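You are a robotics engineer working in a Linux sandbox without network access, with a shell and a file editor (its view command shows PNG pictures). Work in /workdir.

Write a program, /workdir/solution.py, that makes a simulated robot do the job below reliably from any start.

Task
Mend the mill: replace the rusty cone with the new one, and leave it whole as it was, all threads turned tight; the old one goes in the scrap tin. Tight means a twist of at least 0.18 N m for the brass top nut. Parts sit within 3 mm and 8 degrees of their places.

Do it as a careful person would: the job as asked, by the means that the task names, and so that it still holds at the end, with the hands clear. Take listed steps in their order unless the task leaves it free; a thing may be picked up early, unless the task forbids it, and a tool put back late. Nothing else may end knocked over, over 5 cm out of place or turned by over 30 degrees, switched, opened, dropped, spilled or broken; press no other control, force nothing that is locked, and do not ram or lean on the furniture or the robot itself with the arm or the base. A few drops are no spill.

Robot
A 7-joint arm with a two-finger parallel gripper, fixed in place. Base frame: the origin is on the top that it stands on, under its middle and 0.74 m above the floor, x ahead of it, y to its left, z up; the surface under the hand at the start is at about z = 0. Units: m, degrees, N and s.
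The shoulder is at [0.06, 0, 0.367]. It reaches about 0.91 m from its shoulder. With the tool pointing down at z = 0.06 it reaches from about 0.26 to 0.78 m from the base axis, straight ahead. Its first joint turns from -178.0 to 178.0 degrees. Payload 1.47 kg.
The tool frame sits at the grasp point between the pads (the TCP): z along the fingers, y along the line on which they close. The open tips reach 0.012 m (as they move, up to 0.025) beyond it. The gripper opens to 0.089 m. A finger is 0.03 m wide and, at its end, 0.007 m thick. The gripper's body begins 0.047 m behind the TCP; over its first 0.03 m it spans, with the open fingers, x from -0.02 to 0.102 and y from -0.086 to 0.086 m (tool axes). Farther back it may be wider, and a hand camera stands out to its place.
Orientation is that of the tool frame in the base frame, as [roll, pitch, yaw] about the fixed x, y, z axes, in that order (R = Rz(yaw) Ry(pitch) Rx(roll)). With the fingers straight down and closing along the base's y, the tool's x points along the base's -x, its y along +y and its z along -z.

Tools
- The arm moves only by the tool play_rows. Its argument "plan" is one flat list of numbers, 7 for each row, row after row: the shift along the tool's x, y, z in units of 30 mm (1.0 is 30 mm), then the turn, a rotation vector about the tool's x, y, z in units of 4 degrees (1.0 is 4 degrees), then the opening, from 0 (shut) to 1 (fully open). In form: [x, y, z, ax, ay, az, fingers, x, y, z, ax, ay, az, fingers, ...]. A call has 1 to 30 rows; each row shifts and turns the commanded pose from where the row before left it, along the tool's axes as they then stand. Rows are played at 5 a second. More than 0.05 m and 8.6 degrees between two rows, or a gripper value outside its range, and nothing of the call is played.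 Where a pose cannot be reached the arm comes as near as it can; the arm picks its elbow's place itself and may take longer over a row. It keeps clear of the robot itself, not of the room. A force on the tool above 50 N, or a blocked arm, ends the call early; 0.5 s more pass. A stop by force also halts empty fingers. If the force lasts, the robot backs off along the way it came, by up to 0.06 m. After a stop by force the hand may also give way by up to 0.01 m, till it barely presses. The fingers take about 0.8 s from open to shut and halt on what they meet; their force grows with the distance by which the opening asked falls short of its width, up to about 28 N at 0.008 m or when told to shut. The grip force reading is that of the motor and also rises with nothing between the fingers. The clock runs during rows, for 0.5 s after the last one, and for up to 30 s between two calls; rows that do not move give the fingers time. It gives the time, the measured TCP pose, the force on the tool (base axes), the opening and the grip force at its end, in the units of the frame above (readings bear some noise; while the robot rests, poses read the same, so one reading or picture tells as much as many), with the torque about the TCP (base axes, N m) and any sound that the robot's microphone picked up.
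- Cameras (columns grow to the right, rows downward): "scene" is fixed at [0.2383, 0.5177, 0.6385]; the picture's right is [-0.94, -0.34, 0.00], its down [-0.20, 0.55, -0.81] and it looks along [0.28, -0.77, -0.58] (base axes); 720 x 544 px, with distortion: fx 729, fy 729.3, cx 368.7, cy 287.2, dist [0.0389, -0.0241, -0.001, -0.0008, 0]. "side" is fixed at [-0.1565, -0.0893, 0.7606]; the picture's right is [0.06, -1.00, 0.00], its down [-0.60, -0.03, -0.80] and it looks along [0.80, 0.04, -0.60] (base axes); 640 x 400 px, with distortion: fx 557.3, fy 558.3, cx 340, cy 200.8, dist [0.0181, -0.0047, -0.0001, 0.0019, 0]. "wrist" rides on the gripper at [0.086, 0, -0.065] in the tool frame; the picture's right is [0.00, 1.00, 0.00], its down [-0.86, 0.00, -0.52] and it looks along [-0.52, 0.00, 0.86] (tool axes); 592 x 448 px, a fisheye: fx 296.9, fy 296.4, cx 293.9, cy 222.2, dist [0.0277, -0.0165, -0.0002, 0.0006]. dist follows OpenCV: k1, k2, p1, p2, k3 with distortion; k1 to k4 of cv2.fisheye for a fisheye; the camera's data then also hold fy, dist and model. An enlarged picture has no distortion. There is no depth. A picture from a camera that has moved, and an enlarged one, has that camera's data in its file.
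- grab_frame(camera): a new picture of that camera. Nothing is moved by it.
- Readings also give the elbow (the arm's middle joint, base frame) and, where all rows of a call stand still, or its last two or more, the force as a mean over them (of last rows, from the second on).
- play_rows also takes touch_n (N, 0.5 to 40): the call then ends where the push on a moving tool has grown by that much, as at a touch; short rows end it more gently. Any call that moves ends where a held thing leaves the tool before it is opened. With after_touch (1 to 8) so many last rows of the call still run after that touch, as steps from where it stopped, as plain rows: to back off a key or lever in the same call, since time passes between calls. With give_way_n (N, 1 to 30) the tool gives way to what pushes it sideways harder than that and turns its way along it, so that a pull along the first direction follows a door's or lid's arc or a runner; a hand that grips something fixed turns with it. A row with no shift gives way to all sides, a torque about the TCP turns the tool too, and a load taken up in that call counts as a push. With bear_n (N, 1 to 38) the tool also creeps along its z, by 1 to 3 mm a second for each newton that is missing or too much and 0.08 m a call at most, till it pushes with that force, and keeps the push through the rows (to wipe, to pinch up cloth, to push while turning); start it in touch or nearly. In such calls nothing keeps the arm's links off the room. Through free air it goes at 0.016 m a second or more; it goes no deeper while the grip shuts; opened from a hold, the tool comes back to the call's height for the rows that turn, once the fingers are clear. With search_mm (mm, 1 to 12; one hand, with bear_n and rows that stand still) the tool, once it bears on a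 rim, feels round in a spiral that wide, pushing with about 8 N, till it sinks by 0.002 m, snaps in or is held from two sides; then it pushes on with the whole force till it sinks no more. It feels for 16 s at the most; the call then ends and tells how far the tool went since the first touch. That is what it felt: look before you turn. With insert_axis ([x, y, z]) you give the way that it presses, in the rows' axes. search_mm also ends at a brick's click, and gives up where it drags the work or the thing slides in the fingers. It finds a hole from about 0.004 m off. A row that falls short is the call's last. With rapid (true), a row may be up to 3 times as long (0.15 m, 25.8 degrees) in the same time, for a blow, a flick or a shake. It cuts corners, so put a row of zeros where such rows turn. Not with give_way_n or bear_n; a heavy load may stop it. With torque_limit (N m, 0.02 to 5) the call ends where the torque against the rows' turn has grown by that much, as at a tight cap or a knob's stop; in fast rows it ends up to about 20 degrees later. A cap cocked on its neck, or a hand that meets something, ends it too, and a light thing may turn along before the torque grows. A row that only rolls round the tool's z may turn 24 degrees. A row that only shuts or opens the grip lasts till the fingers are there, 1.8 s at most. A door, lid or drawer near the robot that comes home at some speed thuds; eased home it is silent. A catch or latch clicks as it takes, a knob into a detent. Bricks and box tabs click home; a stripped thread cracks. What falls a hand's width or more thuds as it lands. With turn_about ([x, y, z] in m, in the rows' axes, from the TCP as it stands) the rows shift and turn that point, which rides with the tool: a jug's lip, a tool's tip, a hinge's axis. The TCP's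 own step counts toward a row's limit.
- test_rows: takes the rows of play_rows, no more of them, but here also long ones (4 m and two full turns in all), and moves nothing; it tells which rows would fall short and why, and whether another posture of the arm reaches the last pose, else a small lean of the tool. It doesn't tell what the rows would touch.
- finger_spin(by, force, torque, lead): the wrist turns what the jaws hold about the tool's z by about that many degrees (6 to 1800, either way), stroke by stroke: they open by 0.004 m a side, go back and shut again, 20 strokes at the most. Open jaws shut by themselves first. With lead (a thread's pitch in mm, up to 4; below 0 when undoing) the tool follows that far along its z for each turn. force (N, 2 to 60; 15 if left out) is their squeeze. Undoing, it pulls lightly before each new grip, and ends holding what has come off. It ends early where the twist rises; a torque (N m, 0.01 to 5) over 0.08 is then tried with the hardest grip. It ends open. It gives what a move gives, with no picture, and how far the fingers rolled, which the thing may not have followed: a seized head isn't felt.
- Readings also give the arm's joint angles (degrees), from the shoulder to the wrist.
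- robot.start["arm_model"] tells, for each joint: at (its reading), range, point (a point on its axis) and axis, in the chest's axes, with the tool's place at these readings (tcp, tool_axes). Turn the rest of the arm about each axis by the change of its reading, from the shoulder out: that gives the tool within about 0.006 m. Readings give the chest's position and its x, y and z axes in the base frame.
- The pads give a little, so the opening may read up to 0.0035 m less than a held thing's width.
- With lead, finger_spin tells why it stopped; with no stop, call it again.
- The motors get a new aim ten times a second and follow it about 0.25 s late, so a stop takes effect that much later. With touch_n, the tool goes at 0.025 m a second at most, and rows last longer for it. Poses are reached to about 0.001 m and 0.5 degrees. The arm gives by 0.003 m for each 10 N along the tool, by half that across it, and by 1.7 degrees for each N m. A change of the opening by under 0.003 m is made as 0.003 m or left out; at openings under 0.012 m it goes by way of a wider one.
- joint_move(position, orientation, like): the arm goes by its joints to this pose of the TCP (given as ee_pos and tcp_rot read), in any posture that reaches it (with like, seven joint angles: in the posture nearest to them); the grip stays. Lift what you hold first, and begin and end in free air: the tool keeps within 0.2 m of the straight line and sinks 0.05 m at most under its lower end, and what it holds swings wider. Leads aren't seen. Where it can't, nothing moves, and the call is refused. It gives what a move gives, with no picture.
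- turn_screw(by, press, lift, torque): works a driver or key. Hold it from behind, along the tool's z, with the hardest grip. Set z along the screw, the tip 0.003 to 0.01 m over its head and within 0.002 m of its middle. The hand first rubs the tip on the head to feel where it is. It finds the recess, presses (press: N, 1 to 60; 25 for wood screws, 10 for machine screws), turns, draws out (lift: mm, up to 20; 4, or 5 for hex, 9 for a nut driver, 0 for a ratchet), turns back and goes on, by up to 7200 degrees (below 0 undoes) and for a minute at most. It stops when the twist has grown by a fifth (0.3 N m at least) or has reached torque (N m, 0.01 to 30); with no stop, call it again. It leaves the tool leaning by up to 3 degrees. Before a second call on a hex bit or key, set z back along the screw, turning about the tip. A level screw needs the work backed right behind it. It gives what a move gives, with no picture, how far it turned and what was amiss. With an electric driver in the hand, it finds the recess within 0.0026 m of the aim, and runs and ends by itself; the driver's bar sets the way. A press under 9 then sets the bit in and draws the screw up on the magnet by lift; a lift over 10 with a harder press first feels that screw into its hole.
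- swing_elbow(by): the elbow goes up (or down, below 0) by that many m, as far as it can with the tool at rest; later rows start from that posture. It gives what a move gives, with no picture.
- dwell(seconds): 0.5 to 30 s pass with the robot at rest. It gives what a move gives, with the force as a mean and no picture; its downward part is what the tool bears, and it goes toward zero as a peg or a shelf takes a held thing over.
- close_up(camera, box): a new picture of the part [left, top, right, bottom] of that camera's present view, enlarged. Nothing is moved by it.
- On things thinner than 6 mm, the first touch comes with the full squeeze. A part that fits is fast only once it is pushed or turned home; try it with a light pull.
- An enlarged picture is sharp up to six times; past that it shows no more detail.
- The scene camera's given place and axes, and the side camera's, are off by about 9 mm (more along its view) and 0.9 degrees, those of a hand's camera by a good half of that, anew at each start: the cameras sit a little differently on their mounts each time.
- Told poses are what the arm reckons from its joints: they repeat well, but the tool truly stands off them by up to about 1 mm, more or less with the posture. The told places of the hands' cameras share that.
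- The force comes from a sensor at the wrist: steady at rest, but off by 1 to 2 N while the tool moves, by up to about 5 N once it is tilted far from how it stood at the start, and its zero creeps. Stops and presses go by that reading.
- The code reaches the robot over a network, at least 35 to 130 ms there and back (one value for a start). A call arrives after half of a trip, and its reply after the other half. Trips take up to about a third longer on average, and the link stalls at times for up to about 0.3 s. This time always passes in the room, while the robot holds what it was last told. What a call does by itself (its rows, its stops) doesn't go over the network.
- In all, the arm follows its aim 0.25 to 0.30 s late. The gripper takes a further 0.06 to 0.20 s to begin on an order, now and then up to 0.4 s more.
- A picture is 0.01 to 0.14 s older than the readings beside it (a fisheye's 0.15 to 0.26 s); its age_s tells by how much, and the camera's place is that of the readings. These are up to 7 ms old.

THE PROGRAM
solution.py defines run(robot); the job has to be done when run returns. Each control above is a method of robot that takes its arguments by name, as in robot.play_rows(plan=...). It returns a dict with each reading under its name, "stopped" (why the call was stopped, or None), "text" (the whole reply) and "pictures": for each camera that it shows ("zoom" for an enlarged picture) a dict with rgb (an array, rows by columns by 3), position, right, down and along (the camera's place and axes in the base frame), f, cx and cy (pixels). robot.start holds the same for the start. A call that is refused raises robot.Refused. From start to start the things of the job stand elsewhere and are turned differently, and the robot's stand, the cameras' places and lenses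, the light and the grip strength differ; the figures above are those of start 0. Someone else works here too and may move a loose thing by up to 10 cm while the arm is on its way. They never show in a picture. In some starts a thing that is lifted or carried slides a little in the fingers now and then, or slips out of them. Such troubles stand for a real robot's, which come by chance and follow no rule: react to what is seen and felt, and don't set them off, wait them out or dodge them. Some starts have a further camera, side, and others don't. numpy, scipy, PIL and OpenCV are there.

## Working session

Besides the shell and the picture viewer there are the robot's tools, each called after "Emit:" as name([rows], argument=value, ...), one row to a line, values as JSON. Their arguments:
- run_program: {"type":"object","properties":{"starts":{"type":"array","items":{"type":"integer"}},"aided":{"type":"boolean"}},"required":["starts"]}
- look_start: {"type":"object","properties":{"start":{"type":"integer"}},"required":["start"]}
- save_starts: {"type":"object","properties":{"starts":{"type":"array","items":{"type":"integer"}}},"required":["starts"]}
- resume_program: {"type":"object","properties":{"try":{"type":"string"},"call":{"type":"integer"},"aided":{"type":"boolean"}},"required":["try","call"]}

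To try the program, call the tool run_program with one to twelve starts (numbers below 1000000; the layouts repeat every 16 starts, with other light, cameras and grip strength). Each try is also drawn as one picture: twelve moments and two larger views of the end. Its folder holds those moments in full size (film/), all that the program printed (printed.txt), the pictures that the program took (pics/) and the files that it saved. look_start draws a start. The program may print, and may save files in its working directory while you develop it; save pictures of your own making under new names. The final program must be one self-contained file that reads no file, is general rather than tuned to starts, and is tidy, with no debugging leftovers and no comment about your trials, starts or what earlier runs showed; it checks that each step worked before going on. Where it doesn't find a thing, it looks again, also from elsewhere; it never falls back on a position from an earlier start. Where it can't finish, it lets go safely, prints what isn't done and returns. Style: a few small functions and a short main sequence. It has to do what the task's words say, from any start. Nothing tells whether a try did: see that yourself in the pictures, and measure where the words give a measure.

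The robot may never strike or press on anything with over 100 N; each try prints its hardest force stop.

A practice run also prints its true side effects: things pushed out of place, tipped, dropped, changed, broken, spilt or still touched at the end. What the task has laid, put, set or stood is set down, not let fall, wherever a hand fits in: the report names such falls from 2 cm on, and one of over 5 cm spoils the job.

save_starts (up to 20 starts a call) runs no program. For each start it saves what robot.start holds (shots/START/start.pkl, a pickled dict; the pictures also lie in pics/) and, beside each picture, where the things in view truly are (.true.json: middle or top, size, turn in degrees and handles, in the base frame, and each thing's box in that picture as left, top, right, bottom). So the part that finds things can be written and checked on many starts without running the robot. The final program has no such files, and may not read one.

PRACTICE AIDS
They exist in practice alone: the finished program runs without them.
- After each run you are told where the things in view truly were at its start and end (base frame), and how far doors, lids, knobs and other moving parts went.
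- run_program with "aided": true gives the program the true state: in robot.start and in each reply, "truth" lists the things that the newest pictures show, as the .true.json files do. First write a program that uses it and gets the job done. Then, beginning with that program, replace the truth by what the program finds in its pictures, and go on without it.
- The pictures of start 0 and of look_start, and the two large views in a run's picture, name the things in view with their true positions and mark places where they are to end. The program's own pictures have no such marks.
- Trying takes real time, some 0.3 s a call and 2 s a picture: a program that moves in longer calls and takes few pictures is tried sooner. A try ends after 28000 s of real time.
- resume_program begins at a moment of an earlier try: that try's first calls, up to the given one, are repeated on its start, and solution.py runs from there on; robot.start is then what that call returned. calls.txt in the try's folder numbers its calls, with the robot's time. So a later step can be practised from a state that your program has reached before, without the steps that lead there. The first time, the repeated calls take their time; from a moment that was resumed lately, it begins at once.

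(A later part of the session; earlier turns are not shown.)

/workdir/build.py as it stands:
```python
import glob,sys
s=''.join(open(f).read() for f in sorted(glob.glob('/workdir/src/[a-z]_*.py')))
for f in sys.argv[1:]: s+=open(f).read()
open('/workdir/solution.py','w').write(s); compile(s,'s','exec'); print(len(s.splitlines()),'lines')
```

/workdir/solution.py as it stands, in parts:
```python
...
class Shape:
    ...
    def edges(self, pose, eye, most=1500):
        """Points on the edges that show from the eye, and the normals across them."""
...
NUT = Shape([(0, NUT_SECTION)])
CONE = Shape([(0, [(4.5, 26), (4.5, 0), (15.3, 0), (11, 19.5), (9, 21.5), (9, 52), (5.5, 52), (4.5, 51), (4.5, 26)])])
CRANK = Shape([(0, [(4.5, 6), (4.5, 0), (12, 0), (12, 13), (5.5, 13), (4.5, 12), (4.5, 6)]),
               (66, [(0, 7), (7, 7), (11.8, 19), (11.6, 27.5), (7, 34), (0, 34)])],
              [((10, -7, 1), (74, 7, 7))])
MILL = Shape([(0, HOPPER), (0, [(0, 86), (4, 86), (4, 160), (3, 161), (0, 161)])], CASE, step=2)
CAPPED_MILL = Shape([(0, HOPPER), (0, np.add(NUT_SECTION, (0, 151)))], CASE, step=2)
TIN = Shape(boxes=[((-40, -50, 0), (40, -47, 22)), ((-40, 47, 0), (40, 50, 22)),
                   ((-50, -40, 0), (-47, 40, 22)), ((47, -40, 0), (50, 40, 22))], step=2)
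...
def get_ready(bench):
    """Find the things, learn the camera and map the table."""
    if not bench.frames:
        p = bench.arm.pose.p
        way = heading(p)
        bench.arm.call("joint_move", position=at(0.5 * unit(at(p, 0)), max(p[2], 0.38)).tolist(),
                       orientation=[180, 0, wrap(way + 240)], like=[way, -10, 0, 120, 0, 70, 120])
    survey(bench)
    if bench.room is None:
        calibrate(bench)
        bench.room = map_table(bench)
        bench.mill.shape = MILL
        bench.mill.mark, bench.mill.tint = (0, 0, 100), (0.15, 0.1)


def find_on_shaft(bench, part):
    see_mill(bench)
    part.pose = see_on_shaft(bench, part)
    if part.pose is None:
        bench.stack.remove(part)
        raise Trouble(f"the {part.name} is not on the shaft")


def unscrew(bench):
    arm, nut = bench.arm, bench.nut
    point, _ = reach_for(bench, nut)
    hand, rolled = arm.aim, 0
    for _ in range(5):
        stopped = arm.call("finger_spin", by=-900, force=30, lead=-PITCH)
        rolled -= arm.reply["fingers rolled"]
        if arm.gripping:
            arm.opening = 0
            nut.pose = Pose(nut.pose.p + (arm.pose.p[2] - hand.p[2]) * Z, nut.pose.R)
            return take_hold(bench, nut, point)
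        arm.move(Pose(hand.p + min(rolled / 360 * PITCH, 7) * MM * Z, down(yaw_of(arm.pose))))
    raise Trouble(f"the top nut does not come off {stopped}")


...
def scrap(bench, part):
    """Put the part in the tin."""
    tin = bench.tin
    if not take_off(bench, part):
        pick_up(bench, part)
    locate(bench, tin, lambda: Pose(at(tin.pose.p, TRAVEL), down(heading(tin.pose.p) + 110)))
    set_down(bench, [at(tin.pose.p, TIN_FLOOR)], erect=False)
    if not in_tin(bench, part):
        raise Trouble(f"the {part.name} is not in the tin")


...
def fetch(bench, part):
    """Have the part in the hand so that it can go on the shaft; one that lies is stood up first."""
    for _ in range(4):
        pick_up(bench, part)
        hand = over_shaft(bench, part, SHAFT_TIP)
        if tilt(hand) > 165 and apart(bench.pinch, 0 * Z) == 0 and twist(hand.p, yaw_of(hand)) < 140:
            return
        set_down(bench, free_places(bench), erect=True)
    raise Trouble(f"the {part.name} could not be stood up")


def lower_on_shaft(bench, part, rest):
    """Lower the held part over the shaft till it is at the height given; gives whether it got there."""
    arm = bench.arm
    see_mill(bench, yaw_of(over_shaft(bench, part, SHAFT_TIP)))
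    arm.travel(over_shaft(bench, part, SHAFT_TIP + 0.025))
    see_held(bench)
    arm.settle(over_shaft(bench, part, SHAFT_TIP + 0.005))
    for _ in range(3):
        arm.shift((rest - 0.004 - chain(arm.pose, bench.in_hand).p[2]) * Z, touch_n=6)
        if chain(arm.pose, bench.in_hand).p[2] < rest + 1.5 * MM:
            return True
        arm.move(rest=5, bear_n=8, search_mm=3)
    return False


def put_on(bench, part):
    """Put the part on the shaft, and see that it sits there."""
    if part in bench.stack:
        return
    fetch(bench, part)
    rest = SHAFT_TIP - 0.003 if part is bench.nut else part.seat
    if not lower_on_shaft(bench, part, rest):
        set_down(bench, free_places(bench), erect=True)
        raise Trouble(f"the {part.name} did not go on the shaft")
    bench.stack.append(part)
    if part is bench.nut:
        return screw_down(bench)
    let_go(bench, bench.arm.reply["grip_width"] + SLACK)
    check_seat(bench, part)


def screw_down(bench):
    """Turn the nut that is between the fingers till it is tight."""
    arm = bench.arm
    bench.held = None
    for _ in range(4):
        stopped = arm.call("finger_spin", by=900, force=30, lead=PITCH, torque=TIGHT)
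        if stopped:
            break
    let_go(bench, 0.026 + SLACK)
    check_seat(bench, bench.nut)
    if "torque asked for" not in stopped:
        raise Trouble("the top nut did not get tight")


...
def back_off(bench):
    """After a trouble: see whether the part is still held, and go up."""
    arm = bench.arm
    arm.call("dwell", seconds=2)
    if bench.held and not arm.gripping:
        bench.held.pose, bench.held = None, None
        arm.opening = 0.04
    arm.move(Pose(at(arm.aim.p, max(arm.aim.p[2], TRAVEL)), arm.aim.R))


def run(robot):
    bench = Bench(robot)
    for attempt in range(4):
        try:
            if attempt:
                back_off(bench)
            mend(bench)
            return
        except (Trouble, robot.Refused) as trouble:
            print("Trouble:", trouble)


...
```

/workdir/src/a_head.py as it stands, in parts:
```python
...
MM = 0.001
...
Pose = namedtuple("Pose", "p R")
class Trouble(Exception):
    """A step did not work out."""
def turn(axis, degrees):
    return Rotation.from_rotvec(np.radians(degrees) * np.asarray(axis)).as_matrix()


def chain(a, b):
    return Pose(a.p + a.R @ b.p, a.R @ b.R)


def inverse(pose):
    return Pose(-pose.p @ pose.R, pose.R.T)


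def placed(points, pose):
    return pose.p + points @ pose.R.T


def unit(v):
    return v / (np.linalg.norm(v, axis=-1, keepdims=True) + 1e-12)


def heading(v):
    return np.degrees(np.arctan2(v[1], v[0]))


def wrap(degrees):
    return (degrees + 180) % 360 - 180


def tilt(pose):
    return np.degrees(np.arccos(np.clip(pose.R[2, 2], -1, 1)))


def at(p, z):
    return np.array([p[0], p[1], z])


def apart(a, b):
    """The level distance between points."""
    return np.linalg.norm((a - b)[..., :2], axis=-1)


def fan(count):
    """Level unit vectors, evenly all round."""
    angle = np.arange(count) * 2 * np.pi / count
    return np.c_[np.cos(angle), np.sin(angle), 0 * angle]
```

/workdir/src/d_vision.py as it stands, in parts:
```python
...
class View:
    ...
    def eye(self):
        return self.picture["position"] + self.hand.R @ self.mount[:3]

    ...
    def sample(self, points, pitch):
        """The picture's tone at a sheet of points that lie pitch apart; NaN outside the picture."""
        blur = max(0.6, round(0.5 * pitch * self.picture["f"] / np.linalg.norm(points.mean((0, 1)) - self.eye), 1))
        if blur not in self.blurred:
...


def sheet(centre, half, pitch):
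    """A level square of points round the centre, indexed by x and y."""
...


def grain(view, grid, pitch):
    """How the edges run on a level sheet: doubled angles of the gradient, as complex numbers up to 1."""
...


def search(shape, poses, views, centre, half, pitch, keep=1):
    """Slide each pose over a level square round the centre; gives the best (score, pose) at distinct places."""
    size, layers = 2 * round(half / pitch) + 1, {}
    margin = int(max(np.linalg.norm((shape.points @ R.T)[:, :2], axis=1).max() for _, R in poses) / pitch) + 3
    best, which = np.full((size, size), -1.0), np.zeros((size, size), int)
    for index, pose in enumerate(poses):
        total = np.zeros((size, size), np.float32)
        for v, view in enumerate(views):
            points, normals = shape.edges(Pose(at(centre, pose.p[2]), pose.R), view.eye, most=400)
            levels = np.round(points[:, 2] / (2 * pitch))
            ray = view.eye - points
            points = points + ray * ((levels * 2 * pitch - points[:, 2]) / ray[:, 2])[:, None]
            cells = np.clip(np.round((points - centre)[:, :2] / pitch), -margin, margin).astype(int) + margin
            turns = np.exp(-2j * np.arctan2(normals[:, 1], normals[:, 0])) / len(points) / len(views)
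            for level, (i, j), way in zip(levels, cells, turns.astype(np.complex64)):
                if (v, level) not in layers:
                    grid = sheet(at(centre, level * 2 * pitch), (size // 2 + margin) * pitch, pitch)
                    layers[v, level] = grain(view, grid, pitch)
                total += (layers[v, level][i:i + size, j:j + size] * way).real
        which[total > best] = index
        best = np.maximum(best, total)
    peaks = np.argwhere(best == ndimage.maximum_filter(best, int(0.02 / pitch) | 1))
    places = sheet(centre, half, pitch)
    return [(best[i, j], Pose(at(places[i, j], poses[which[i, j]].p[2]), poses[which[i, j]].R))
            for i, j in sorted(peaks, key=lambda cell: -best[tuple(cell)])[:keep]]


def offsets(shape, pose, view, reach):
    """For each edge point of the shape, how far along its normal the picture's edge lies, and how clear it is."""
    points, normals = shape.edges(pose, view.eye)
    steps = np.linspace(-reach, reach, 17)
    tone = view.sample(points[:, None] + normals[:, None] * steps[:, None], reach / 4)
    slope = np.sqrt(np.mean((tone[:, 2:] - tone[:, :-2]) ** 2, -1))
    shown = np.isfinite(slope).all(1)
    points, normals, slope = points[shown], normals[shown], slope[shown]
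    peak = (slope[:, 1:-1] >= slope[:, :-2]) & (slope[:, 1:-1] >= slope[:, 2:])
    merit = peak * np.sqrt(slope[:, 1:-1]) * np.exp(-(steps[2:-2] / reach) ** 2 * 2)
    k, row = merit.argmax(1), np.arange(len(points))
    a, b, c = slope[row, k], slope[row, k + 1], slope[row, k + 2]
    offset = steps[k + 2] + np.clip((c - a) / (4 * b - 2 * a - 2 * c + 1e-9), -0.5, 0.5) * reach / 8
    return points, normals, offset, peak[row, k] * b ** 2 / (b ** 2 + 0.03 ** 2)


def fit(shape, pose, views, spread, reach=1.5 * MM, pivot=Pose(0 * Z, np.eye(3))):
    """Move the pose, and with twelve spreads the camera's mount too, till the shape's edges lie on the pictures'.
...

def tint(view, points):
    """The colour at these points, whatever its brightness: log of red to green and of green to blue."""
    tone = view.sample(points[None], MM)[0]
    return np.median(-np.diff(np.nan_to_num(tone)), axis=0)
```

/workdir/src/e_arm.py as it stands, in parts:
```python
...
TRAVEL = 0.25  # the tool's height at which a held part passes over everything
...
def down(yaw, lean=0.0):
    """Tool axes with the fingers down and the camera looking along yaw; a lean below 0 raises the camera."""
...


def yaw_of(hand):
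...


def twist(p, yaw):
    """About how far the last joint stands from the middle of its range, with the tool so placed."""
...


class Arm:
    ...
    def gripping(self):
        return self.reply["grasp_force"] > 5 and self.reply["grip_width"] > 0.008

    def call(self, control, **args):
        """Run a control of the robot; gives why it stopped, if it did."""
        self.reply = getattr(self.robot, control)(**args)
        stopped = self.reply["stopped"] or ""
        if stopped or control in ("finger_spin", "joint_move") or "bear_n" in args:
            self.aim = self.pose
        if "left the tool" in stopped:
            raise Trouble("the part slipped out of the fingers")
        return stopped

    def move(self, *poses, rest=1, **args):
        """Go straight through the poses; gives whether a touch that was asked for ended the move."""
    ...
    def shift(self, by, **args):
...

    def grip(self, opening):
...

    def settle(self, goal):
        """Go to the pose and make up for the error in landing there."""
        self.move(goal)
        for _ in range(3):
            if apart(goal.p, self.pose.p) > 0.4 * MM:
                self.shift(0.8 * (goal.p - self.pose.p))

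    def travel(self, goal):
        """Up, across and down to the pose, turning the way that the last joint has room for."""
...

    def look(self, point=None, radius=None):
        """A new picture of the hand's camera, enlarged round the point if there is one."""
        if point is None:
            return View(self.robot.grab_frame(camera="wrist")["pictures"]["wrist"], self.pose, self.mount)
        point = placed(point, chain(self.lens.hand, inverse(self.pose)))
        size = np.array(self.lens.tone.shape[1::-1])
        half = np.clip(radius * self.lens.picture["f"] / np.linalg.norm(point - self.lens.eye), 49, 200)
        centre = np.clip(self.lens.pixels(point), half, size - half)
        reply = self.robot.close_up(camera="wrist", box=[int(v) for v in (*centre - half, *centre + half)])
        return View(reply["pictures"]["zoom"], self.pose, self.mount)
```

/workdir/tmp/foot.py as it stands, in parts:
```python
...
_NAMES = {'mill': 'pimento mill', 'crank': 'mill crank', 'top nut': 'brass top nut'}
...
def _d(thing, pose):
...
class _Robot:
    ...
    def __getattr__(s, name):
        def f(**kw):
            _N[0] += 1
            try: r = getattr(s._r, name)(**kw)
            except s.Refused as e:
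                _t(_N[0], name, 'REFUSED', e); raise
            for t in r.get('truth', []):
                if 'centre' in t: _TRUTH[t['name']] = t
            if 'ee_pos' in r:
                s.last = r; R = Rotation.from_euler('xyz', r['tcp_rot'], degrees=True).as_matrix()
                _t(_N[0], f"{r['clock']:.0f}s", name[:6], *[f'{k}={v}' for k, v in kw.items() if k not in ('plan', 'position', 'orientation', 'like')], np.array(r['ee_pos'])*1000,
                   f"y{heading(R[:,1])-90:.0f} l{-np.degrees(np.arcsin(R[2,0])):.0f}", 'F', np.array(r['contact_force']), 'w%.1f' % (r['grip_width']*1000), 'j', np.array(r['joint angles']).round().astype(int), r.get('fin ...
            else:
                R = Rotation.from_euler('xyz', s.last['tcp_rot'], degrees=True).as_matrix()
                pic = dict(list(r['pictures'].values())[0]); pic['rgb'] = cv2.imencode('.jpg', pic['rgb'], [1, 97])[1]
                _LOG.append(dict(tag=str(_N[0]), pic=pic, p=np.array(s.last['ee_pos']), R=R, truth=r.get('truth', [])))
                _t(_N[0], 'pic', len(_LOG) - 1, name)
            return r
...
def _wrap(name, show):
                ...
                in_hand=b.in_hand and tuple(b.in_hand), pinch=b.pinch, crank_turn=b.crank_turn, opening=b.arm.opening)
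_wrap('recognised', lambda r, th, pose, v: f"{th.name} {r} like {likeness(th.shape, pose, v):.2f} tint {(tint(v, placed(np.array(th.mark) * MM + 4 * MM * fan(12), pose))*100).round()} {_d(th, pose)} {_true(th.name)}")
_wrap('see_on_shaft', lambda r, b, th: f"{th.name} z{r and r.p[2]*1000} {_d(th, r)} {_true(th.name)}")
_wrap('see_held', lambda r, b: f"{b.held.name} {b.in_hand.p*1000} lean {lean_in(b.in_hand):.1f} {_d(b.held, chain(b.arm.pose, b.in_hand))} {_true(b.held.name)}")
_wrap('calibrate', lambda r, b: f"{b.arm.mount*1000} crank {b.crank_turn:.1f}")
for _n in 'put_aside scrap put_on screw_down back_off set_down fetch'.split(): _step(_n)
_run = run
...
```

```bash
cd /workdir && python3 - <<'E'
s=open('src/d_vision.py').read()
a=s.index('def search('); b=s.index('def offsets(')
s=s[:a]+'''def search(shape, poses, views, centre, half, pitch):
    """Slide each pose, given from the centre, over a level square; gives (score, pose), the best first."""
    size, layers, found = 2 * round(half / pitch) + 1, {}, []
    margin = int((shape.radius + max(apart(placed(shape.middle, pose), 0 * Z) for pose in poses)) / pitch) + 3
    places = sheet(centre, half, pitch)
    for pose in poses:
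        total = np.zeros((size, size), np.float32)
        for view in views:
            points, normals = shape.edges(Pose(centre + pose.p, pose.R), view.eye, most=400)
            levels = np.round(points[:, 2] / (2 * pitch))
            ray = view.eye - points
            points = points + ray * ((levels * 2 * pitch - points[:, 2]) / ray[:, 2])[:, None]
            cells = np.clip(np.round((points - centre)[:, :2] / pitch), -margin, margin).astype(int) + margin
            turns = np.exp(-2j * np.arctan2(normals[:, 1], normals[:, 0])) / len(points) / len(views)
            for level, (i, j), way in zip(levels.tolist(), cells.tolist(), turns.tolist()):
                if (view, level) not in layers:
                    grid = sheet(at(centre, level * 2 * pitch), (size // 2 + margin) * pitch, pitch)
                    layers[view, level] = grain(view, grid, pitch)
                total += (layers[view, level][i:i + size, j:j + size] * way).real
        peaks = total == ndimage.maximum_filter(total, int(0.03 / pitch))
        found += [(total[peaks][k], Pose(places[peaks][k] + pose.p, pose.R)) for k in np.argsort(-total[peaks])[:3]]
    return sorted(found, key=lambda one: -one[0])


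'''+s[b:]
a=s.index('def tint(')
s=s[:a]+'''def tints(view, points, pitch=MM):
    """The colours at a sheet of points, whatever their brightness: log of red to green and of green to blue."""
    return -np.diff(np.nan_to_num(view.sample(points, pitch)))


'''
open('src/d_vision.py','w').write(s)
s=open('src/a_head.py').read()
s=s.replace('''def unit(v):''','''def about(point, R, place=0 * Z):
    """The pose with axes R that has the shape's point at the place."""
    return Pose(place - R @ point, R)


def unit(v):''')
open('src/a_head.py','w').write(s)
E
cat > src/f_find.py <<'E'
# ---------------------------------------------------------------- the things on the bench

FLAT = [0.01, 0.01, 0, 0, 0, 0.1]
SHAFT_TIP, TIN_FLOOR = 0.161, 0.004
MAP_PITCH = 0.004
MAP = sheet(0 * Z, 0.9, MAP_PITCH)


@dataclass(eq=False)
class Thing:
    name: str
    shape: Shape
    mark: tuple  # x, y, z and radius (mm) of a ring on which it shows its tint
    tint: tuple
    period: int = 1  # the turn after which it looks the same
    grips: tuple = ()  # (point, width) in mm, the best first
    rests: tuple = ()  # (axis, degrees): the ways in which it may lie after a fall
    seat: float = 0.0  # its height on the shaft
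    pose: Pose = None

    @property
    def middle(self):
        return placed(self.shape.middle, self.pose)


class Bench:
    """What is known of the work."""

    def __init__(self, robot):
        self.arm = Arm(robot)
        cone = dict(grips=[((0, 0, 40), 18)], rests=[(Y, 97), (Y, 180)], seat=0.086)
        self.mill = Thing("mill", CAPPED_MILL, (0, 0, 103, 34), (0.05, 0.05), 90)
        self.tin = Thing("scrap tin", TIN, (0, 0, 4, 32), (0.05, 0.1), 90)
        self.old = Thing("rusty cone", CONE, (0, 0, 25, 4), (0.55, 0.33), **cone)
        self.new = Thing("new cone", CONE, (0, 0, 25, 4), (0.2, 0.22), **cone)
        self.crank = Thing("crank", CRANK, (66, 0, 22, 6), (0.75, 0.1), 360, [((0, 0, 6.5), 24), ((66, 0, 23), 24)],
                           [(X, 90), (X, -90), (Y, -163)], 0.138)
        self.nut = Thing("top nut", NUT, (0, 0, 10, 7), (0.25, 0.8), 1, [((0, 0, 7), 26)], [(Y, 90), (Y, 135), (Y, 180)], 0.151)
        self.things = [self.mill, self.tin, self.new, self.old, self.crank, self.nut]
        self.stack = [self.old, self.crank, self.nut]  # the parts on the shaft, from below
        self.held = self.in_hand = self.pinch = None  # the part in the fingers, its pose in the tool, the point gripped
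        self.crank_turn = None  # how the crank stood on the mill
        self.tight = False
        self.frames, self.room = [], None

    def loose(self):
        """The things that stand or lie by themselves at a known place."""
        return [thing for thing in self.things if thing.pose and thing is not self.held and thing not in self.stack]

    def missing(self):
        return [thing for thing in self.things if not thing.pose and thing not in self.stack]


def recognised(thing, pose, views, least=0.33):
    mark = placed((thing.mark[:3] + thing.mark[3] * fan(16)) * MM, pose)
    tint = np.median([tints(view, mark[None]) for view in views], axis=(0, 1, 2))
    return np.mean([likeness(thing.shape, pose, view) for view in views]) > least and np.linalg.norm(tint - thing.tint) < 0.35


def within(thing, p, half):
    """Whether the point is over the square round the thing's middle."""
    return thing.pose is not None and abs(placed(p, inverse(thing.pose))[:2]).max() < half


def measure(bench, thing, guess, least=0.33):
    """Enlarge the guessed place and fit the thing there; None if it isn't there."""
    shape, pitch = thing.shape, np.clip(thing.shape.radius / 40, MM, 2 * MM)
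    middle = placed(shape.middle, guess)
    view = bench.arm.look(middle, min(shape.radius, 0.07) + 0.018)
    poses = [about(shape.middle, turn(Z, yaw) @ guess.R) for yaw in (0, -4, 4, -8, 8)]
    pose = fit(shape, search(shape, poses, [view], middle, 0.018, pitch)[0][1], [view], FLAT, 1.5 * pitch)
    return pose if recognised(thing, pose, [view], least) else None


def resting_poses(thing, fallen):
    poses = []
    for axis, degrees in [(Z, 0), *(thing.rests if fallen else ())]:
        for yaw in range(0, 360 if degrees % 180 else thing.period, 10):
            p, R = about(thing.shape.middle, turn(Z, yaw) @ turn(axis, degrees))
            poses.append(Pose(at(p, -(thing.shape.points @ R[2]).min()), R))
    return poses


def spot(bench, thing, frame):
    """Look for the thing on the table in a whole picture, and examine the likeliest places."""
    begun = bench.room is not None
    pitch, poses = np.clip(thing.shape.radius / 20, 1.5 * MM, 4 * MM), resting_poses(thing, begun)
    tiles = sheet(at(frame.hand.p, 0), 0.2, 0.2).reshape(-1, 3)
    found = [one for tile in tiles for one in search(thing.shape, poses, [frame], tile, 0.1, pitch)]
    taken, looks = [other.middle for other in bench.loose() if other is not bench.tin], 0
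    for score, guess in sorted(found, key=lambda one: -one[0]):
        middle = placed(thing.shape.middle, guess)
        in_tin = within(bench.tin, middle, 0.045)
        if score < 0.4 or looks == 5:
            break
        if any(apart(middle, p) < 0.015 for p in taken) or within(bench.mill, middle, 0.055) \
                or begun and thing.grips and not in_tin and room_at(bench, middle) < -0.025:
            continue
        taken, looks = [*taken, middle], looks + 1
        if pose := measure(bench, thing, Pose(guess.p + in_tin * TIN_FLOOR * Z, guess.R), least=0.45):
            return pose
    return None


def rummage(bench, part):
    """Look for a fallen part on the mill: back on the shaft, or lying any way in the hopper."""
    arm, views = bench.arm, []
    see_mill(bench)
    if pose := see_on_shaft(bench, part, least=0.45):
        bench.stack.append(part)
        return pose
    axis, mark = bench.mill.pose.p, np.array(part.mark[:3]) * MM
    for by in 60, 170, 280:
        arm.travel(Pose(at(axis, TRAVEL), down(heading(axis) + by)))
        views.append(arm.look(at(axis, 0.115), 0.085))
    if part.shape is CONE:
        centres, half = [at(axis, z) for z in np.arange(0.094, 0.135, 0.005)], 0.05
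    else:
        space = np.array([sheet(at(axis, z), 0.09, 2 * MM) for z in np.arange(0.085, 0.18, 2 * MM)])
        off = [[np.linalg.norm(tints(view, level) - part.tint, axis=-1) for level in space] for view in views]
        match = ndimage.gaussian_filter(np.sum(np.array(off) < 0.27, 0, float), 3)
        centres, half = [space.reshape(-1, 3)[match.argmax()]], 4 * MM
    poses = [about(mark, turn(Z, yaw) @ turn(Y, lean) @ turn(Z, roll)) for lean in range(0, 181, 15)
             for yaw in np.linspace(0, 360, int(24 * np.sin(np.radians(lean))) + 1, endpoint=False)
             for roll in range(0, part.period, 12)]
    found = [one for centre in centres for one in search(part.shape, poses, views, centre, half, 2 * MM)[:12]]
    poses = [pose for _, pose in sorted(found, key=lambda one: -one[0])[:12]]
    for reach in 4 * MM, 1.5 * MM:
        poses = [fit(part.shape, pose, views, [0.005] * 3 + [0.2] * 3, reach) for pose in poses]
    pose = max(poses, key=lambda pose: sum(likeness(part.shape, pose, view) for view in views))
    return pose if recognised(part, pose, views, 0.3) else None


def survey(bench):
    """Find all things whose places are not known: from where the hand is, on the mill, then from all round."""
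    arm, here = bench.arm, at(bench.arm.pose.p, 0.36)
    ring = sorted(0.5 * fan(12)[np.arange(-4, 5)] + 0.36 * Z, key=lambda p: apart(p, here))
    for count, (p, by) in enumerate([(here, 60), (here, 240), *product(ring, [60])]):
        if not bench.missing():
            return
        arm.travel(Pose(p, down(heading(p) + by)))
        bench.frames.append(arm.look())
        for thing in bench.missing():
            thing.pose = spot(bench, thing, bench.frames[-1])
        if count == 1 and bench.room is not None and bench.mill.pose:
            for part in (thing for thing in bench.missing() if thing.grips):
                part.pose = rummage(bench, part)
    if bench.missing():
        raise Trouble(f"the {bench.missing()[0].name} is nowhere to be seen")


def locate(bench, thing, hand_for):
    """Look at the thing till two looks agree. hand_for gives the tool's pose to look from."""
    for _ in range(6):
        if not thing.pose:
            survey(bench)
        before, hand = thing.middle, hand_for()
        near = apart(hand.p, bench.arm.aim.p) < 0.02 and np.trace(hand.R.T @ bench.arm.aim.R) > 2.9
        bench.arm.move(hand) if near else bench.arm.travel(hand)
        thing.pose = measure(bench, thing, thing.pose)
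        if thing.pose and apart(thing.middle, before) < 3 * MM:
            return
    raise Trouble(f"the {thing.name} does not stay put")


def see_mill(bench, yaw=None):
    """Measure the mill from above; from a little aside while a held part is in the way."""
    def hand_for():
        p = at(bench.mill.pose.p, TRAVEL)
        R = down(heading(p) + 150 if yaw is None else yaw)
        return Pose(p - (0.07 * R[:, 1] * np.sign(R[:, 1] @ p) if bench.held else 0), R)
    bench.mill.shape = CAPPED_MILL if bench.nut in bench.stack else MILL
    locate(bench, bench.mill, hand_for)


def see_on_shaft(bench, part, least=0.3):
    """Measure how high on the shaft the part is, and how a crank is turned and sags; None if it isn't there."""
    axis, free = bench.mill.pose.p, part is bench.crank
    view, hub = bench.arm.look(at(axis, 0.135), 0.075), Pose(6.5 * MM * Z, np.eye(3))
    poses = [about(hub.p, turn(Z, yaw) @ turn(Y, sag), hub.p + (part.seat + rise * MM) * Z)
             for rise, yaw, sag in product(range(0, 13, 2), range(0, part.period, 5), (0, 7) if free else (0,))]
    pose = search(part.shape, poses, [view], axis, 0, MM)[0][1]
    pose = fit(part.shape, pose, [view], [MM / 10, MM / 10, 3 * MM, *[0.1 * free] * 3], pivot=hub)
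    return pose if likeness(part.shape, pose, view) > least else None


def calibrate(bench):
    """Learn how the camera sits on the hand, by viewing the mill from all round."""
    arm, mill, views, poses = bench.arm, bench.mill, [], []
    for by, height in (60, 0.33), (150, 0.24), (240, 0.27):
        arm.travel(Pose(at(mill.pose.p, height), down(heading(mill.pose.p) + by)))
        bench.frames.append(arm.look())
        views.append(arm.look(at(mill.pose.p, 0.11), 0.075))
        guesses = [Pose(z * MM * Z, mill.pose.R) for z in range(-16, 17, 4)]
        pose = search(mill.shape, guesses, views[-1:], mill.pose.p, 0.03, 1.5 * MM)[0][1]
        poses.append(fit(mill.shape, pose, views[-1:], [0.01, 0.01, 0.01, 0, 0, 0.1], 3 * MM))
    rows = np.vstack([np.c_[X, Y, -view.hand.R] for view in views])
    x, y, *arm.mount[:3] = np.linalg.lstsq(rows, np.concatenate([pose.p for pose in poses]), rcond=None)[0]
    mill.pose = Pose(np.array([x, y, 0]), poses[-1].R)
    for reach in 3 * MM, 1.5 * MM:
        mill.pose = fit(mill.shape, mill.pose, views, FLAT + [0.005] * 3 + [0.01] * 3, reach)
    crank = all(recognised(mill, mill.pose, [view], 0.45) for view in views) and see_on_shaft(bench, bench.crank)
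    if not crank:
        arm.mount[:], mill.pose = 0, None
        raise Trouble("the mill was not seen clearly")
    bench.crank_turn = heading(crank.R[:, 0]) - heading(mill.pose.R[:, 0])


def map_table(bench):
    """For each place, how far bare table reaches all round it; below 0 where something else is."""
    tones = [frame.sample(MAP, MAP_PITCH / 2) for frame in bench.frames]
    by_things = np.any([abs(apart(MAP, thing.pose.p) - 0.09) < 0.02 for thing in (bench.tin, bench.new)], axis=0)
    wood = np.nanmedian(np.diff([tone[by_things] for tone in tones]), axis=(0, 1))
    room = np.zeros(MAP.shape[:2])
    for tone in tones:
        steep = np.linalg.norm(np.gradient(tone, axis=(0, 1)), axis=0).max(-1)
        bare = (np.linalg.norm(np.diff(tone) - wood, axis=-1) < 0.2) & (steep < 0.13)
        room = np.maximum(room, ndimage.distance_transform_edt(bare))
    table = ndimage.distance_transform_edt(room < 6) <= 6
    return np.where(table, room, -ndimage.distance_transform_edt(~table)) * MAP_PITCH


def room_at(bench, points):
    cells = np.clip(np.round((points - MAP[0, 0])[..., :2] / MAP_PITCH).astype(int), 0, len(MAP) - 1)
    return bench.room[cells[..., 0], cells[..., 1]]


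E
cat > src/g_grasp.py <<'E'
# ---------------------------------------------------------------- picking up and setting down

SLACK = 0.016  # how much wider than a part the fingers open
OUTLINE = np.array([(105, 0, -47), (0, 60, -40), (0, -60, -40), (-62, 0, -80), (0, 0, -150), (0, 0, -230)]) * MM


def hand_boxes(opening):
    """Fingers, links, body and camera, each as (x from, x to, |y| from, |y| to, z up to) in the tool's axes."""
    h = opening / 2 / MM
    return MM * np.array([(-15, 15, h, h + 8, 24.5), (-15, 15, h, h + 16, 4), (-15, 15, h, h + 28, -10), (-15, 15, h, h + 42, -40),
                          (-38, 38, 0, 53, -47), (-62, 0, 0, 25, -80), (0, 105, 0, 18, -47)])


def hand_depth(R, opening):
    """How far the hand reaches below the tool's point."""
    boxes = hand_boxes(opening)
    return -(R[2, 0] * boxes[:, :2] + R[2, 2] * boxes[:, 4:]).min()


def clearance(points, hand, opening):
    """How near the hand comes to the points on its way in along the fingers."""
    x, y, z = placed(points, inverse(hand)).T[:, :, None]
    x0, x1, y0, y1, z1 = hand_boxes(opening).T
    gaps = np.maximum([np.maximum(x0 - x, x - x1), np.maximum(y0 - abs(y), abs(y) - y1), z - z1], 0)
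    return np.sqrt((gaps ** 2).sum(0).min(initial=1))


def obstacles(bench, part, p):
    """Points on the other things near p."""
    poses = [(thing, thing.pose) for thing in bench.loose()] + [(thing, seat_of(bench, thing)) for thing in bench.stack]
    points = np.vstack([placed(thing.shape.points, pose) for thing, pose in poses if thing is not part])
    return points[apart(points, p) < 0.3]


def seat_of(bench, part):
    return chain(bench.mill.pose, Pose(part.seat * Z, turn(Z, bench.crank_turn)))


def ease(bench, hand, opening, points):
    """How well the hand fits at this pose, in mm of clearance or the like; None where it doesn't."""
    if twist(hand.p, yaw_of(hand)) > 135 or (gap := clearance(points, hand, opening)) < MM:
        return None
    outline = placed(OUTLINE, hand)
    crowding = np.maximum(0.04 - room_at(bench, outline), 0) @ (outline[:, 2] < 0.14)
    return (min(gap, 0.02) - crowding / 4) / MM


def lean_in(in_hand):
    """By how much a held part's axis leans toward the camera."""
    return np.degrees(np.arctan2(in_hand.R[0, 2], -in_hand.R[2, 2]))


def on_mill(part):
    return part.middle[2] > 0.07


def grasp_ways(bench, part):
    """The (yaw, lean, offset across the pads, depth in the fingers) worth trying."""
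    R, crank = part.pose.R, part is bench.crank
    if tilt(part.pose) < 15 and (part in bench.stack or not on_mill(part)):
        return product(heading(R[:, 0]) + np.arange(0, 360, 180 if crank else 15), [0], [0], [12 if part.shape is CONE else 20])
    anyhow = on_mill(part) or abs(R[2, 2]) > 0.97
    yaws = heading(R[:, 2]) + np.arange(0, 360, 15 if anyhow else 180)
    return product(yaws, range(-20, 26, 9 if anyhow else 5), range(-10, 11, 5), range(12, 21, 2))


def plan_grasp(bench, part):
    """The best (tool pose, point gripped, width) to take the part by, as nearly along its axis as can be."""
    pose, options = part.pose, []
    points, own = obstacles(bench, part, pose.p), placed(part.shape.points, pose)
    floor = TIN_FLOOR * within(bench.tin, part.middle, 0.045)
    for (rank, (point, width)), (yaw, lean, side, depth) in product(enumerate(part.grips), grasp_ways(bench, part)):
        point, width, R = np.array(point) * MM, width * MM, down(yaw, lean)
        hand = about(np.array([side, 0, depth]) * MM, R, placed(point, pose))
        if hand.p[2] - hand_depth(R, width + SLACK) > floor + 1.5 * MM:
            left = lean_in(chain(inverse(hand), pose))
            cost = abs(lean) / 5 if part is bench.old else max(left, -3 * left) / 2
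            cost += depth + abs(side) + 50 * rank + twist(hand.p, yaw) / 40 + 100 * (R[:, 1] @ pose.R[:, 2]) ** 2
            options.append((cost - 15 * (part is bench.crank and R[:, 0] @ pose.R[:, 0] > 0.9), hand, point, width))
    best, choice = -np.inf, None
    for cost, hand, point, width in sorted(options, key=lambda option: option[0]):
        if 20 - cost > best and clearance(own, hand, width + 3 * MM) > 0:
            worth = ease(bench, hand, width + SLACK, points)
            if worth is not None and worth - cost > best:
                best, choice = worth - cost, (hand, point, width)
    if choice is None:
        raise Trouble(f"the fingers cannot get at the {part.name}")
    return choice


def reach_for(bench, part):
    """Bring the open fingers round the part; gives the point that they will grip, and its width."""
    def short_of(hand):
        return Pose(hand.p - 0.05 * hand.R[:, 2], hand.R)

    def hand_for():
        plan[:] = plan_grasp(bench, part)
        arm.opening = plan[2] + SLACK
        return short_of(plan[0])
    arm, plan = bench.arm, []
    if not on_mill(part):
        locate(bench, part, lambda: Pose(at(part.middle, TRAVEL), down(yaw_of(hand_for()))))
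        locate(bench, part, hand_for)
    arm.go(hand_for())
    if arm.move(plan[0], touch_n=6):
        arm.move(short_of(plan[0]))
        part.pose = None
        raise Trouble(f"the fingers met something on their way to the {part.name}")
    return plan[1:]


def take_hold(bench, part, point):
    """Note how the gripped part sits in the hand, and lift it clear."""
    arm = bench.arm
    in_hand = chain(inverse(arm.pose), part.pose)
    bench.held, bench.pinch, bench.in_hand = part, point, Pose(in_hand.p - placed(point, in_hand)[1] * Y, in_hand.R)
    lift = SHAFT_TIP + 0.005 - part.pose.p[2] if part in bench.stack else 0.03
    if part in bench.stack:
        bench.stack.remove(part)
    if arm.shift(-lift * arm.aim.R[:, 2], touch_n=15):
        raise Trouble(f"the {part.name} does not come free")


def pick_up(bench, part):
    if bench.held is not part:
        point, width = reach_for(bench, part)
        bench.arm.grip(0)
        if not bench.arm.gripping or abs(bench.arm.reply["grip_width"] - width) > 0.008:
            let_go(bench, width + SLACK)
            part.pose = None
            raise Trouble(f"the fingers did not get the {part.name}")
        take_hold(bench, part, point)


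def see_held(bench):
    """Measure how far the held part has slid down or turned between the pads; gives whether that was clear."""
    arm, part = bench.arm, bench.held
    if not arm.gripping:
        raise Trouble(f"the {part.name} is no longer in the fingers")
    hand = arm.pose
    guess = chain(hand, bench.in_hand)
    view, pinch = arm.look(placed(part.shape.middle, guess), part.shape.radius + 0.012), placed(bench.pinch, guess)
    guesses = [about(bench.pinch, turn(hand.R[:, 1], swing) @ guess.R @ turn(Z, yaw), pinch - slide * MM * Z) for slide, swing, yaw
               in product(range(-2, 13), range(-12, 13, 4), (-4, 0, 4) if part is bench.crank else (0,))]
    pose = max(guesses, key=lambda pose: likeness(part.shape, pose, view))
    pose = fit(part.shape, pose, [view], [0, 0, 0.003, 0, 0.1, 0.1], pivot=Pose(bench.pinch, hand.R))
    if clear := likeness(part.shape, pose, view) > 0.3:
        bench.in_hand = chain(inverse(hand), pose)
    return clear


def free_places(bench):
    """The best few places on the bare table to put a part, near the mill but not too near."""
    places = MAP[::4, ::4].reshape(-1, 3)
    room = np.minimum(room_at(bench, places), 0.1)
    for thing in bench.loose():
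        room = np.minimum(room, apart(places, thing.middle) - min(thing.shape.radius, 0.09))
    worth = room - 0.1 * apart(places, bench.mill.pose.p) - np.maximum(abs(apart(places, 0 * Z) - 0.51) - 0.13, 0)
    return places[np.argsort(-worth)[:40:3]]


def plan_set_down(bench, places, erect):
    """The tool's pose for setting the held part on the handiest of the places, upright if asked for."""
    arm, part, options = bench.arm, bench.held, []
    opening = arm.reply["grip_width"] + SLACK
    lean = np.clip(-lean_in(bench.in_hand), -60, 20) * erect
    for (rank, place), by in product(enumerate(places), (70, 90, 110, 250, 270, 290)):
        R = down(heading(place) + by, lean)
        body = placed(part.shape.points, chain(Pose(0 * Z, R), bench.in_hand))
        hand = Pose(place - at(body.mean(0), min(body[:, 2].min(), -hand_depth(R, opening))), R)
        worth = ease(bench, Pose(hand.p + 2 * MM * Z, R), opening, obstacles(bench, part, place))
        if worth is not None:
            options.append((worth - rank / 2 - abs(wrap(yaw_of(hand) - yaw_of(arm.aim))) / 60, hand))
    if not options:
        raise Trouble(f"there is no room to put down the {part.name}")
    return max(options, key=lambda option: option[0])[1]


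def set_down(bench, places, erect=True):
    """Lower the held part till it touches, let go, and see where it is."""
    arm, part = bench.arm, bench.held
    arm.travel(Pose(at(places[0], TRAVEL), down(yaw_of(plan_set_down(bench, places, erect)))))
    drop = 0.03 if see_held(bench) else 0.08
    hand = plan_set_down(bench, places, erect)
    arm.travel(Pose(hand.p + drop * Z, hand.R))
    if not arm.shift(-(drop + 0.015) * Z, touch_n=3):
        raise Trouble(f"the {part.name} did not come down on anything")
    pose = chain(arm.pose, bench.in_hand)
    upright = Pose(at(pose.p, places[0][2]), turn(Z, heading(pose.R[:, 0])))
    part.pose = upright if tilt(pose) < 30 else None if erect else pose
    let_go(bench, arm.reply["grip_width"] + SLACK)
    locate(bench, part, lambda: Pose(at(part.middle, TRAVEL), down(yaw_of(hand))))


def let_go(bench, opening):
    bench.held = None
    bench.arm.grip(opening)
    bench.arm.shift(-0.05 * bench.arm.aim.R[:, 2])


E
cat > src/h_job.py <<'E'
# ---------------------------------------------------------------- the job

PITCH = 1.25  # of the nut's thread, in mm
TIGHT = 0.27  # N m


def get_ready(bench):
    """Find the things, learn the camera and map the table."""
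    if not bench.frames:
        p = bench.arm.pose.p
        way = heading(p)
        bench.arm.call("joint_move", position=at(0.5 * unit(at(p, 0)), max(p[2], 0.38)).tolist(),
                       orientation=[180, 0, wrap(way + 240)], like=[way, -10, 0, 120, 0, 70, 120])
    survey(bench)
    if bench.room is None:
        calibrate(bench)
        bench.room = map_table(bench)


def find_on_shaft(bench, part):
    see_mill(bench)
    part.pose = see_on_shaft(bench, part)
    if not part.pose:
        bench.stack.remove(part)
        raise Trouble(f"the {part.name} is not on the shaft")


def unscrew(bench):
    arm, nut = bench.arm, bench.nut
    point, _ = reach_for(bench, nut)
    hand, rise = arm.aim, 0
    for _ in range(6):
        arm.call("finger_spin", by=-900, force=30, lead=-PITCH)
        rise = min(rise - arm.reply["fingers rolled"] / 360 * PITCH * MM, SHAFT_TIP - 0.002 - nut.pose.p[2])
        if arm.gripping:
            arm.opening = 0
            nut.pose = Pose(nut.pose.p + (arm.pose.p[2] - hand.p[2]) * Z, nut.pose.R)
            return take_hold(bench, nut, point)
        arm.move(Pose(hand.p + rise * Z, down(yaw_of(arm.pose))))
    raise Trouble("the top nut does not come off")


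def take_off(bench, part):
    """Take the part from the shaft, or from where it has fallen on the mill; gives whether it is in the hand."""
    if part in bench.stack:
        find_on_shaft(bench, part)
        unscrew(bench) if part is bench.nut else pick_up(bench, part)
    elif on_mill(part):
        pick_up(bench, part)
    return bench.held is part


def put_aside(bench, part):
    if take_off(bench, part):
        set_down(bench, free_places(bench))


def scrap(bench, part):
    """Put the part in the tin."""
    tin = bench.tin
    if not take_off(bench, part):
        pick_up(bench, part)
    locate(bench, tin, lambda: Pose(at(tin.pose.p, TRAVEL), down(heading(tin.pose.p) + 110)))
    set_down(bench, [at(tin.pose.p, TIN_FLOOR)], erect=False)
    if not scrapped(bench):
        raise Trouble(f"the {part.name} is not in the tin")


def scrapped(bench):
    return bench.old in bench.loose() and within(bench.tin, bench.old.middle, 0.038)


def over_shaft(bench, part, height):
    """The tool's pose that holds the part upright over the shaft, a crank turned as it was."""
    goal = Pose(at(bench.mill.pose.p, height), seat_of(bench, part).R)
    if part is not bench.crank:
        goal = Pose(goal.p, turn(Z, heading(goal.p) + 150 - yaw_of(chain(goal, inverse(bench.in_hand)))) @ goal.R)
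    return chain(goal, inverse(bench.in_hand))


def fetch(bench, part):
    """Have the part in the hand so that it can go on the shaft; one that lies is stood up first."""
    for _ in range(4):
        pick_up(bench, part)
        hand = over_shaft(bench, part, SHAFT_TIP)
        if tilt(part.pose) < 15 and tilt(hand) > 165 and not bench.pinch[0] and twist(hand.p, yaw_of(hand)) < 140:
            return
        set_down(bench, free_places(bench))
    raise Trouble(f"the {part.name} could not be stood up")


def lower_on_shaft(bench, part, rest):
    """Lower the held part over the shaft till it is at the height given; gives whether it got there."""
    arm = bench.arm
    see_mill(bench, yaw_of(over_shaft(bench, part, SHAFT_TIP)))
    arm.travel(over_shaft(bench, part, SHAFT_TIP + 0.025))
    if not see_held(bench):
        return False
    arm.settle(over_shaft(bench, part, SHAFT_TIP + 0.005))
    for _ in range(3):
        arm.shift((rest - 0.004 - chain(arm.pose, bench.in_hand).p[2]) * Z, touch_n=6)
        if chain(arm.pose, bench.in_hand).p[2] < rest + 1.5 * MM:
            return True
        arm.move(rest=5, bear_n=8, search_mm=3)
        see_held(bench)
    return False


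def put_on(bench, part):
    """Put the part on the shaft, and see that it sits there. The nut stays between the fingers."""
    if part in bench.stack:
        return
    fetch(bench, part)
    if not lower_on_shaft(bench, part, SHAFT_TIP - 0.0025 if part is bench.nut else part.seat):
        set_down(bench, free_places(bench))
        raise Trouble(f"the {part.name} did not go on the shaft")
    bench.stack.append(part)
    if part is not bench.nut:
        let_go(bench, bench.arm.reply["grip_width"] + SLACK)
        check_seat(bench, part)


def tighten(bench):
    arm, nut = bench.arm, bench.nut
    if bench.held is not nut:
        find_on_shaft(bench, nut)
        reach_for(bench, nut)
    bench.held = None
    for _ in range(4):
        if stopped := arm.call("finger_spin", by=900, force=30, lead=PITCH, torque=TIGHT):
            break
    let_go(bench, 0.026 + SLACK)
    check_seat(bench, nut)
    if "torque asked for" not in stopped:
        raise Trouble("the top nut did not get tight")


def check_seat(bench, part):
    """A part that isn't down on its seat is taken off again."""
    find_on_shaft(bench, part)
    if part.pose.p[2] > part.seat + 3.5 * MM:
        put_aside(bench, part)
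        raise Trouble(f"the {part.name} did not go down on its seat")


def mend(bench):
    get_ready(bench)
    if not scrapped(bench):
        put_aside(bench, bench.nut)
        put_aside(bench, bench.crank)
        scrap(bench, bench.old)
    for part in bench.new, bench.crank, bench.nut:
        put_on(bench, part)
    tighten(bench)
    see_on_shaft(bench, bench.crank)


def back_off(bench):
    """After a trouble: see whether the part is still held, and go up."""
    arm = bench.arm
    arm.call("dwell", seconds=2)
    if bench.held and not arm.gripping:
        bench.held.pose, bench.held = None, None
    arm.move(Pose(at(arm.aim.p, max(arm.aim.p[2], TRAVEL)), arm.aim.R))


def run(robot):
    bench = Bench(robot)
    for attempt in range(5):
        try:
            if attempt:
                back_off(bench)
            mend(bench)
            return
        except (Trouble, robot.Refused) as trouble:
            print("Trouble:", trouble)
E
python3 - <<'E'
s=open('/workdir/src/e_arm.py').read()
s=s.replace('''    def look(self''','''    def go(self, goal):
        """Straight to a pose that is close by, else over the top."""
        near = apart(goal.p, self.aim.p) < 0.02 and np.trace(goal.R.T @ self.aim.R) > 2.8
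        self.move(goal) if near else self.travel(goal)

    def look(self''')
s=s.replace('''        for _ in range(3):
            if apart(goal.p, self.pose.p) > 0.4 * MM:
                self.shift(0.8 * (goal.p - self.pose.p))''','''        for _ in range(2):
            if apart(goal.p, self.pose.p) > 0.8 * MM:
                self.shift(0.6 * (goal.p - self.pose.p))''')
open('/workdir/src/e_arm.py','w').write(s)
s=open('/workdir/src/f_find.py').read()
s=s.replace('''        before, hand = thing.middle, hand_for()
        near = apart(hand.p, bench.arm.aim.p) < 0.02 and np.trace(hand.R.T @ bench.arm.aim.R) > 2.9
        bench.arm.move(hand) if near else bench.arm.travel(hand)
''','''        before = thing.middle
        bench.arm.go(hand_for())
''')
open('/workdir/src/f_find.py','w').write(s)
s=open('/workdir/tmp/foot.py').read()
import re
a=s.index("_wrap('recognised'"); b=s.index("_wrap('calibrate'")
s=s[:a]+'''def _err(th, pose):
    t = _TRUTH.get(_NAMES.get(th.name, th.name))
    if not t or pose is None: return ''
    return f"err {(placed(th.shape.middle, pose) - t['centre'])*1000} y{t['yaw']:.0f} t{t['tilt']}"
_LK = [0]
_lk = likeness
def likeness(*a):
    _LK[0] = _lk(*a); return _LK[0]
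_wrap('recognised', lambda r, th, pose, vs, *a: f"{th.name} {r} like {np.mean([_lk(th.shape, pose, v) for v in vs]):.2f} tint {(np.median([tints(v, placed((th.mark[:3] + th.mark[3] * fan(16)) * MM, pose)[None]) for v in vs], axis=(0,1,2))*100).round().astype(int)} {_d(th, pose)} {_err(th, pose)}")
_wrap('see_on_shaft', lambda r, b, th, **k: f"{th.name} like {_LK[0]:.2f} dz{r and round((r.p[2]-th.seat)*1000,1)} {_d(th, r)} {_err(th, r)}")
_wrap('see_held', lambda r, b: f"{b.held.name} {r} like {_LK[0]:.2f} {b.in_hand.p*1000} lean {lean_in(b.in_hand):.1f} {_err(b.held, chain(b.arm.pose, b.in_hand))}")
'''+s[b:]
s=s.replace("'put_aside scrap put_on screw_down back_off set_down fetch'","'put_aside scrap put_on tighten back_off set_down fetch rummage'")
open('/workdir/tmp/foot.py','w').write(s)
E
python3 build.py tmp/foot.py; python3 -m pyflakes solution.py 2>/dev/null | head
```

```text
1057 lines
```

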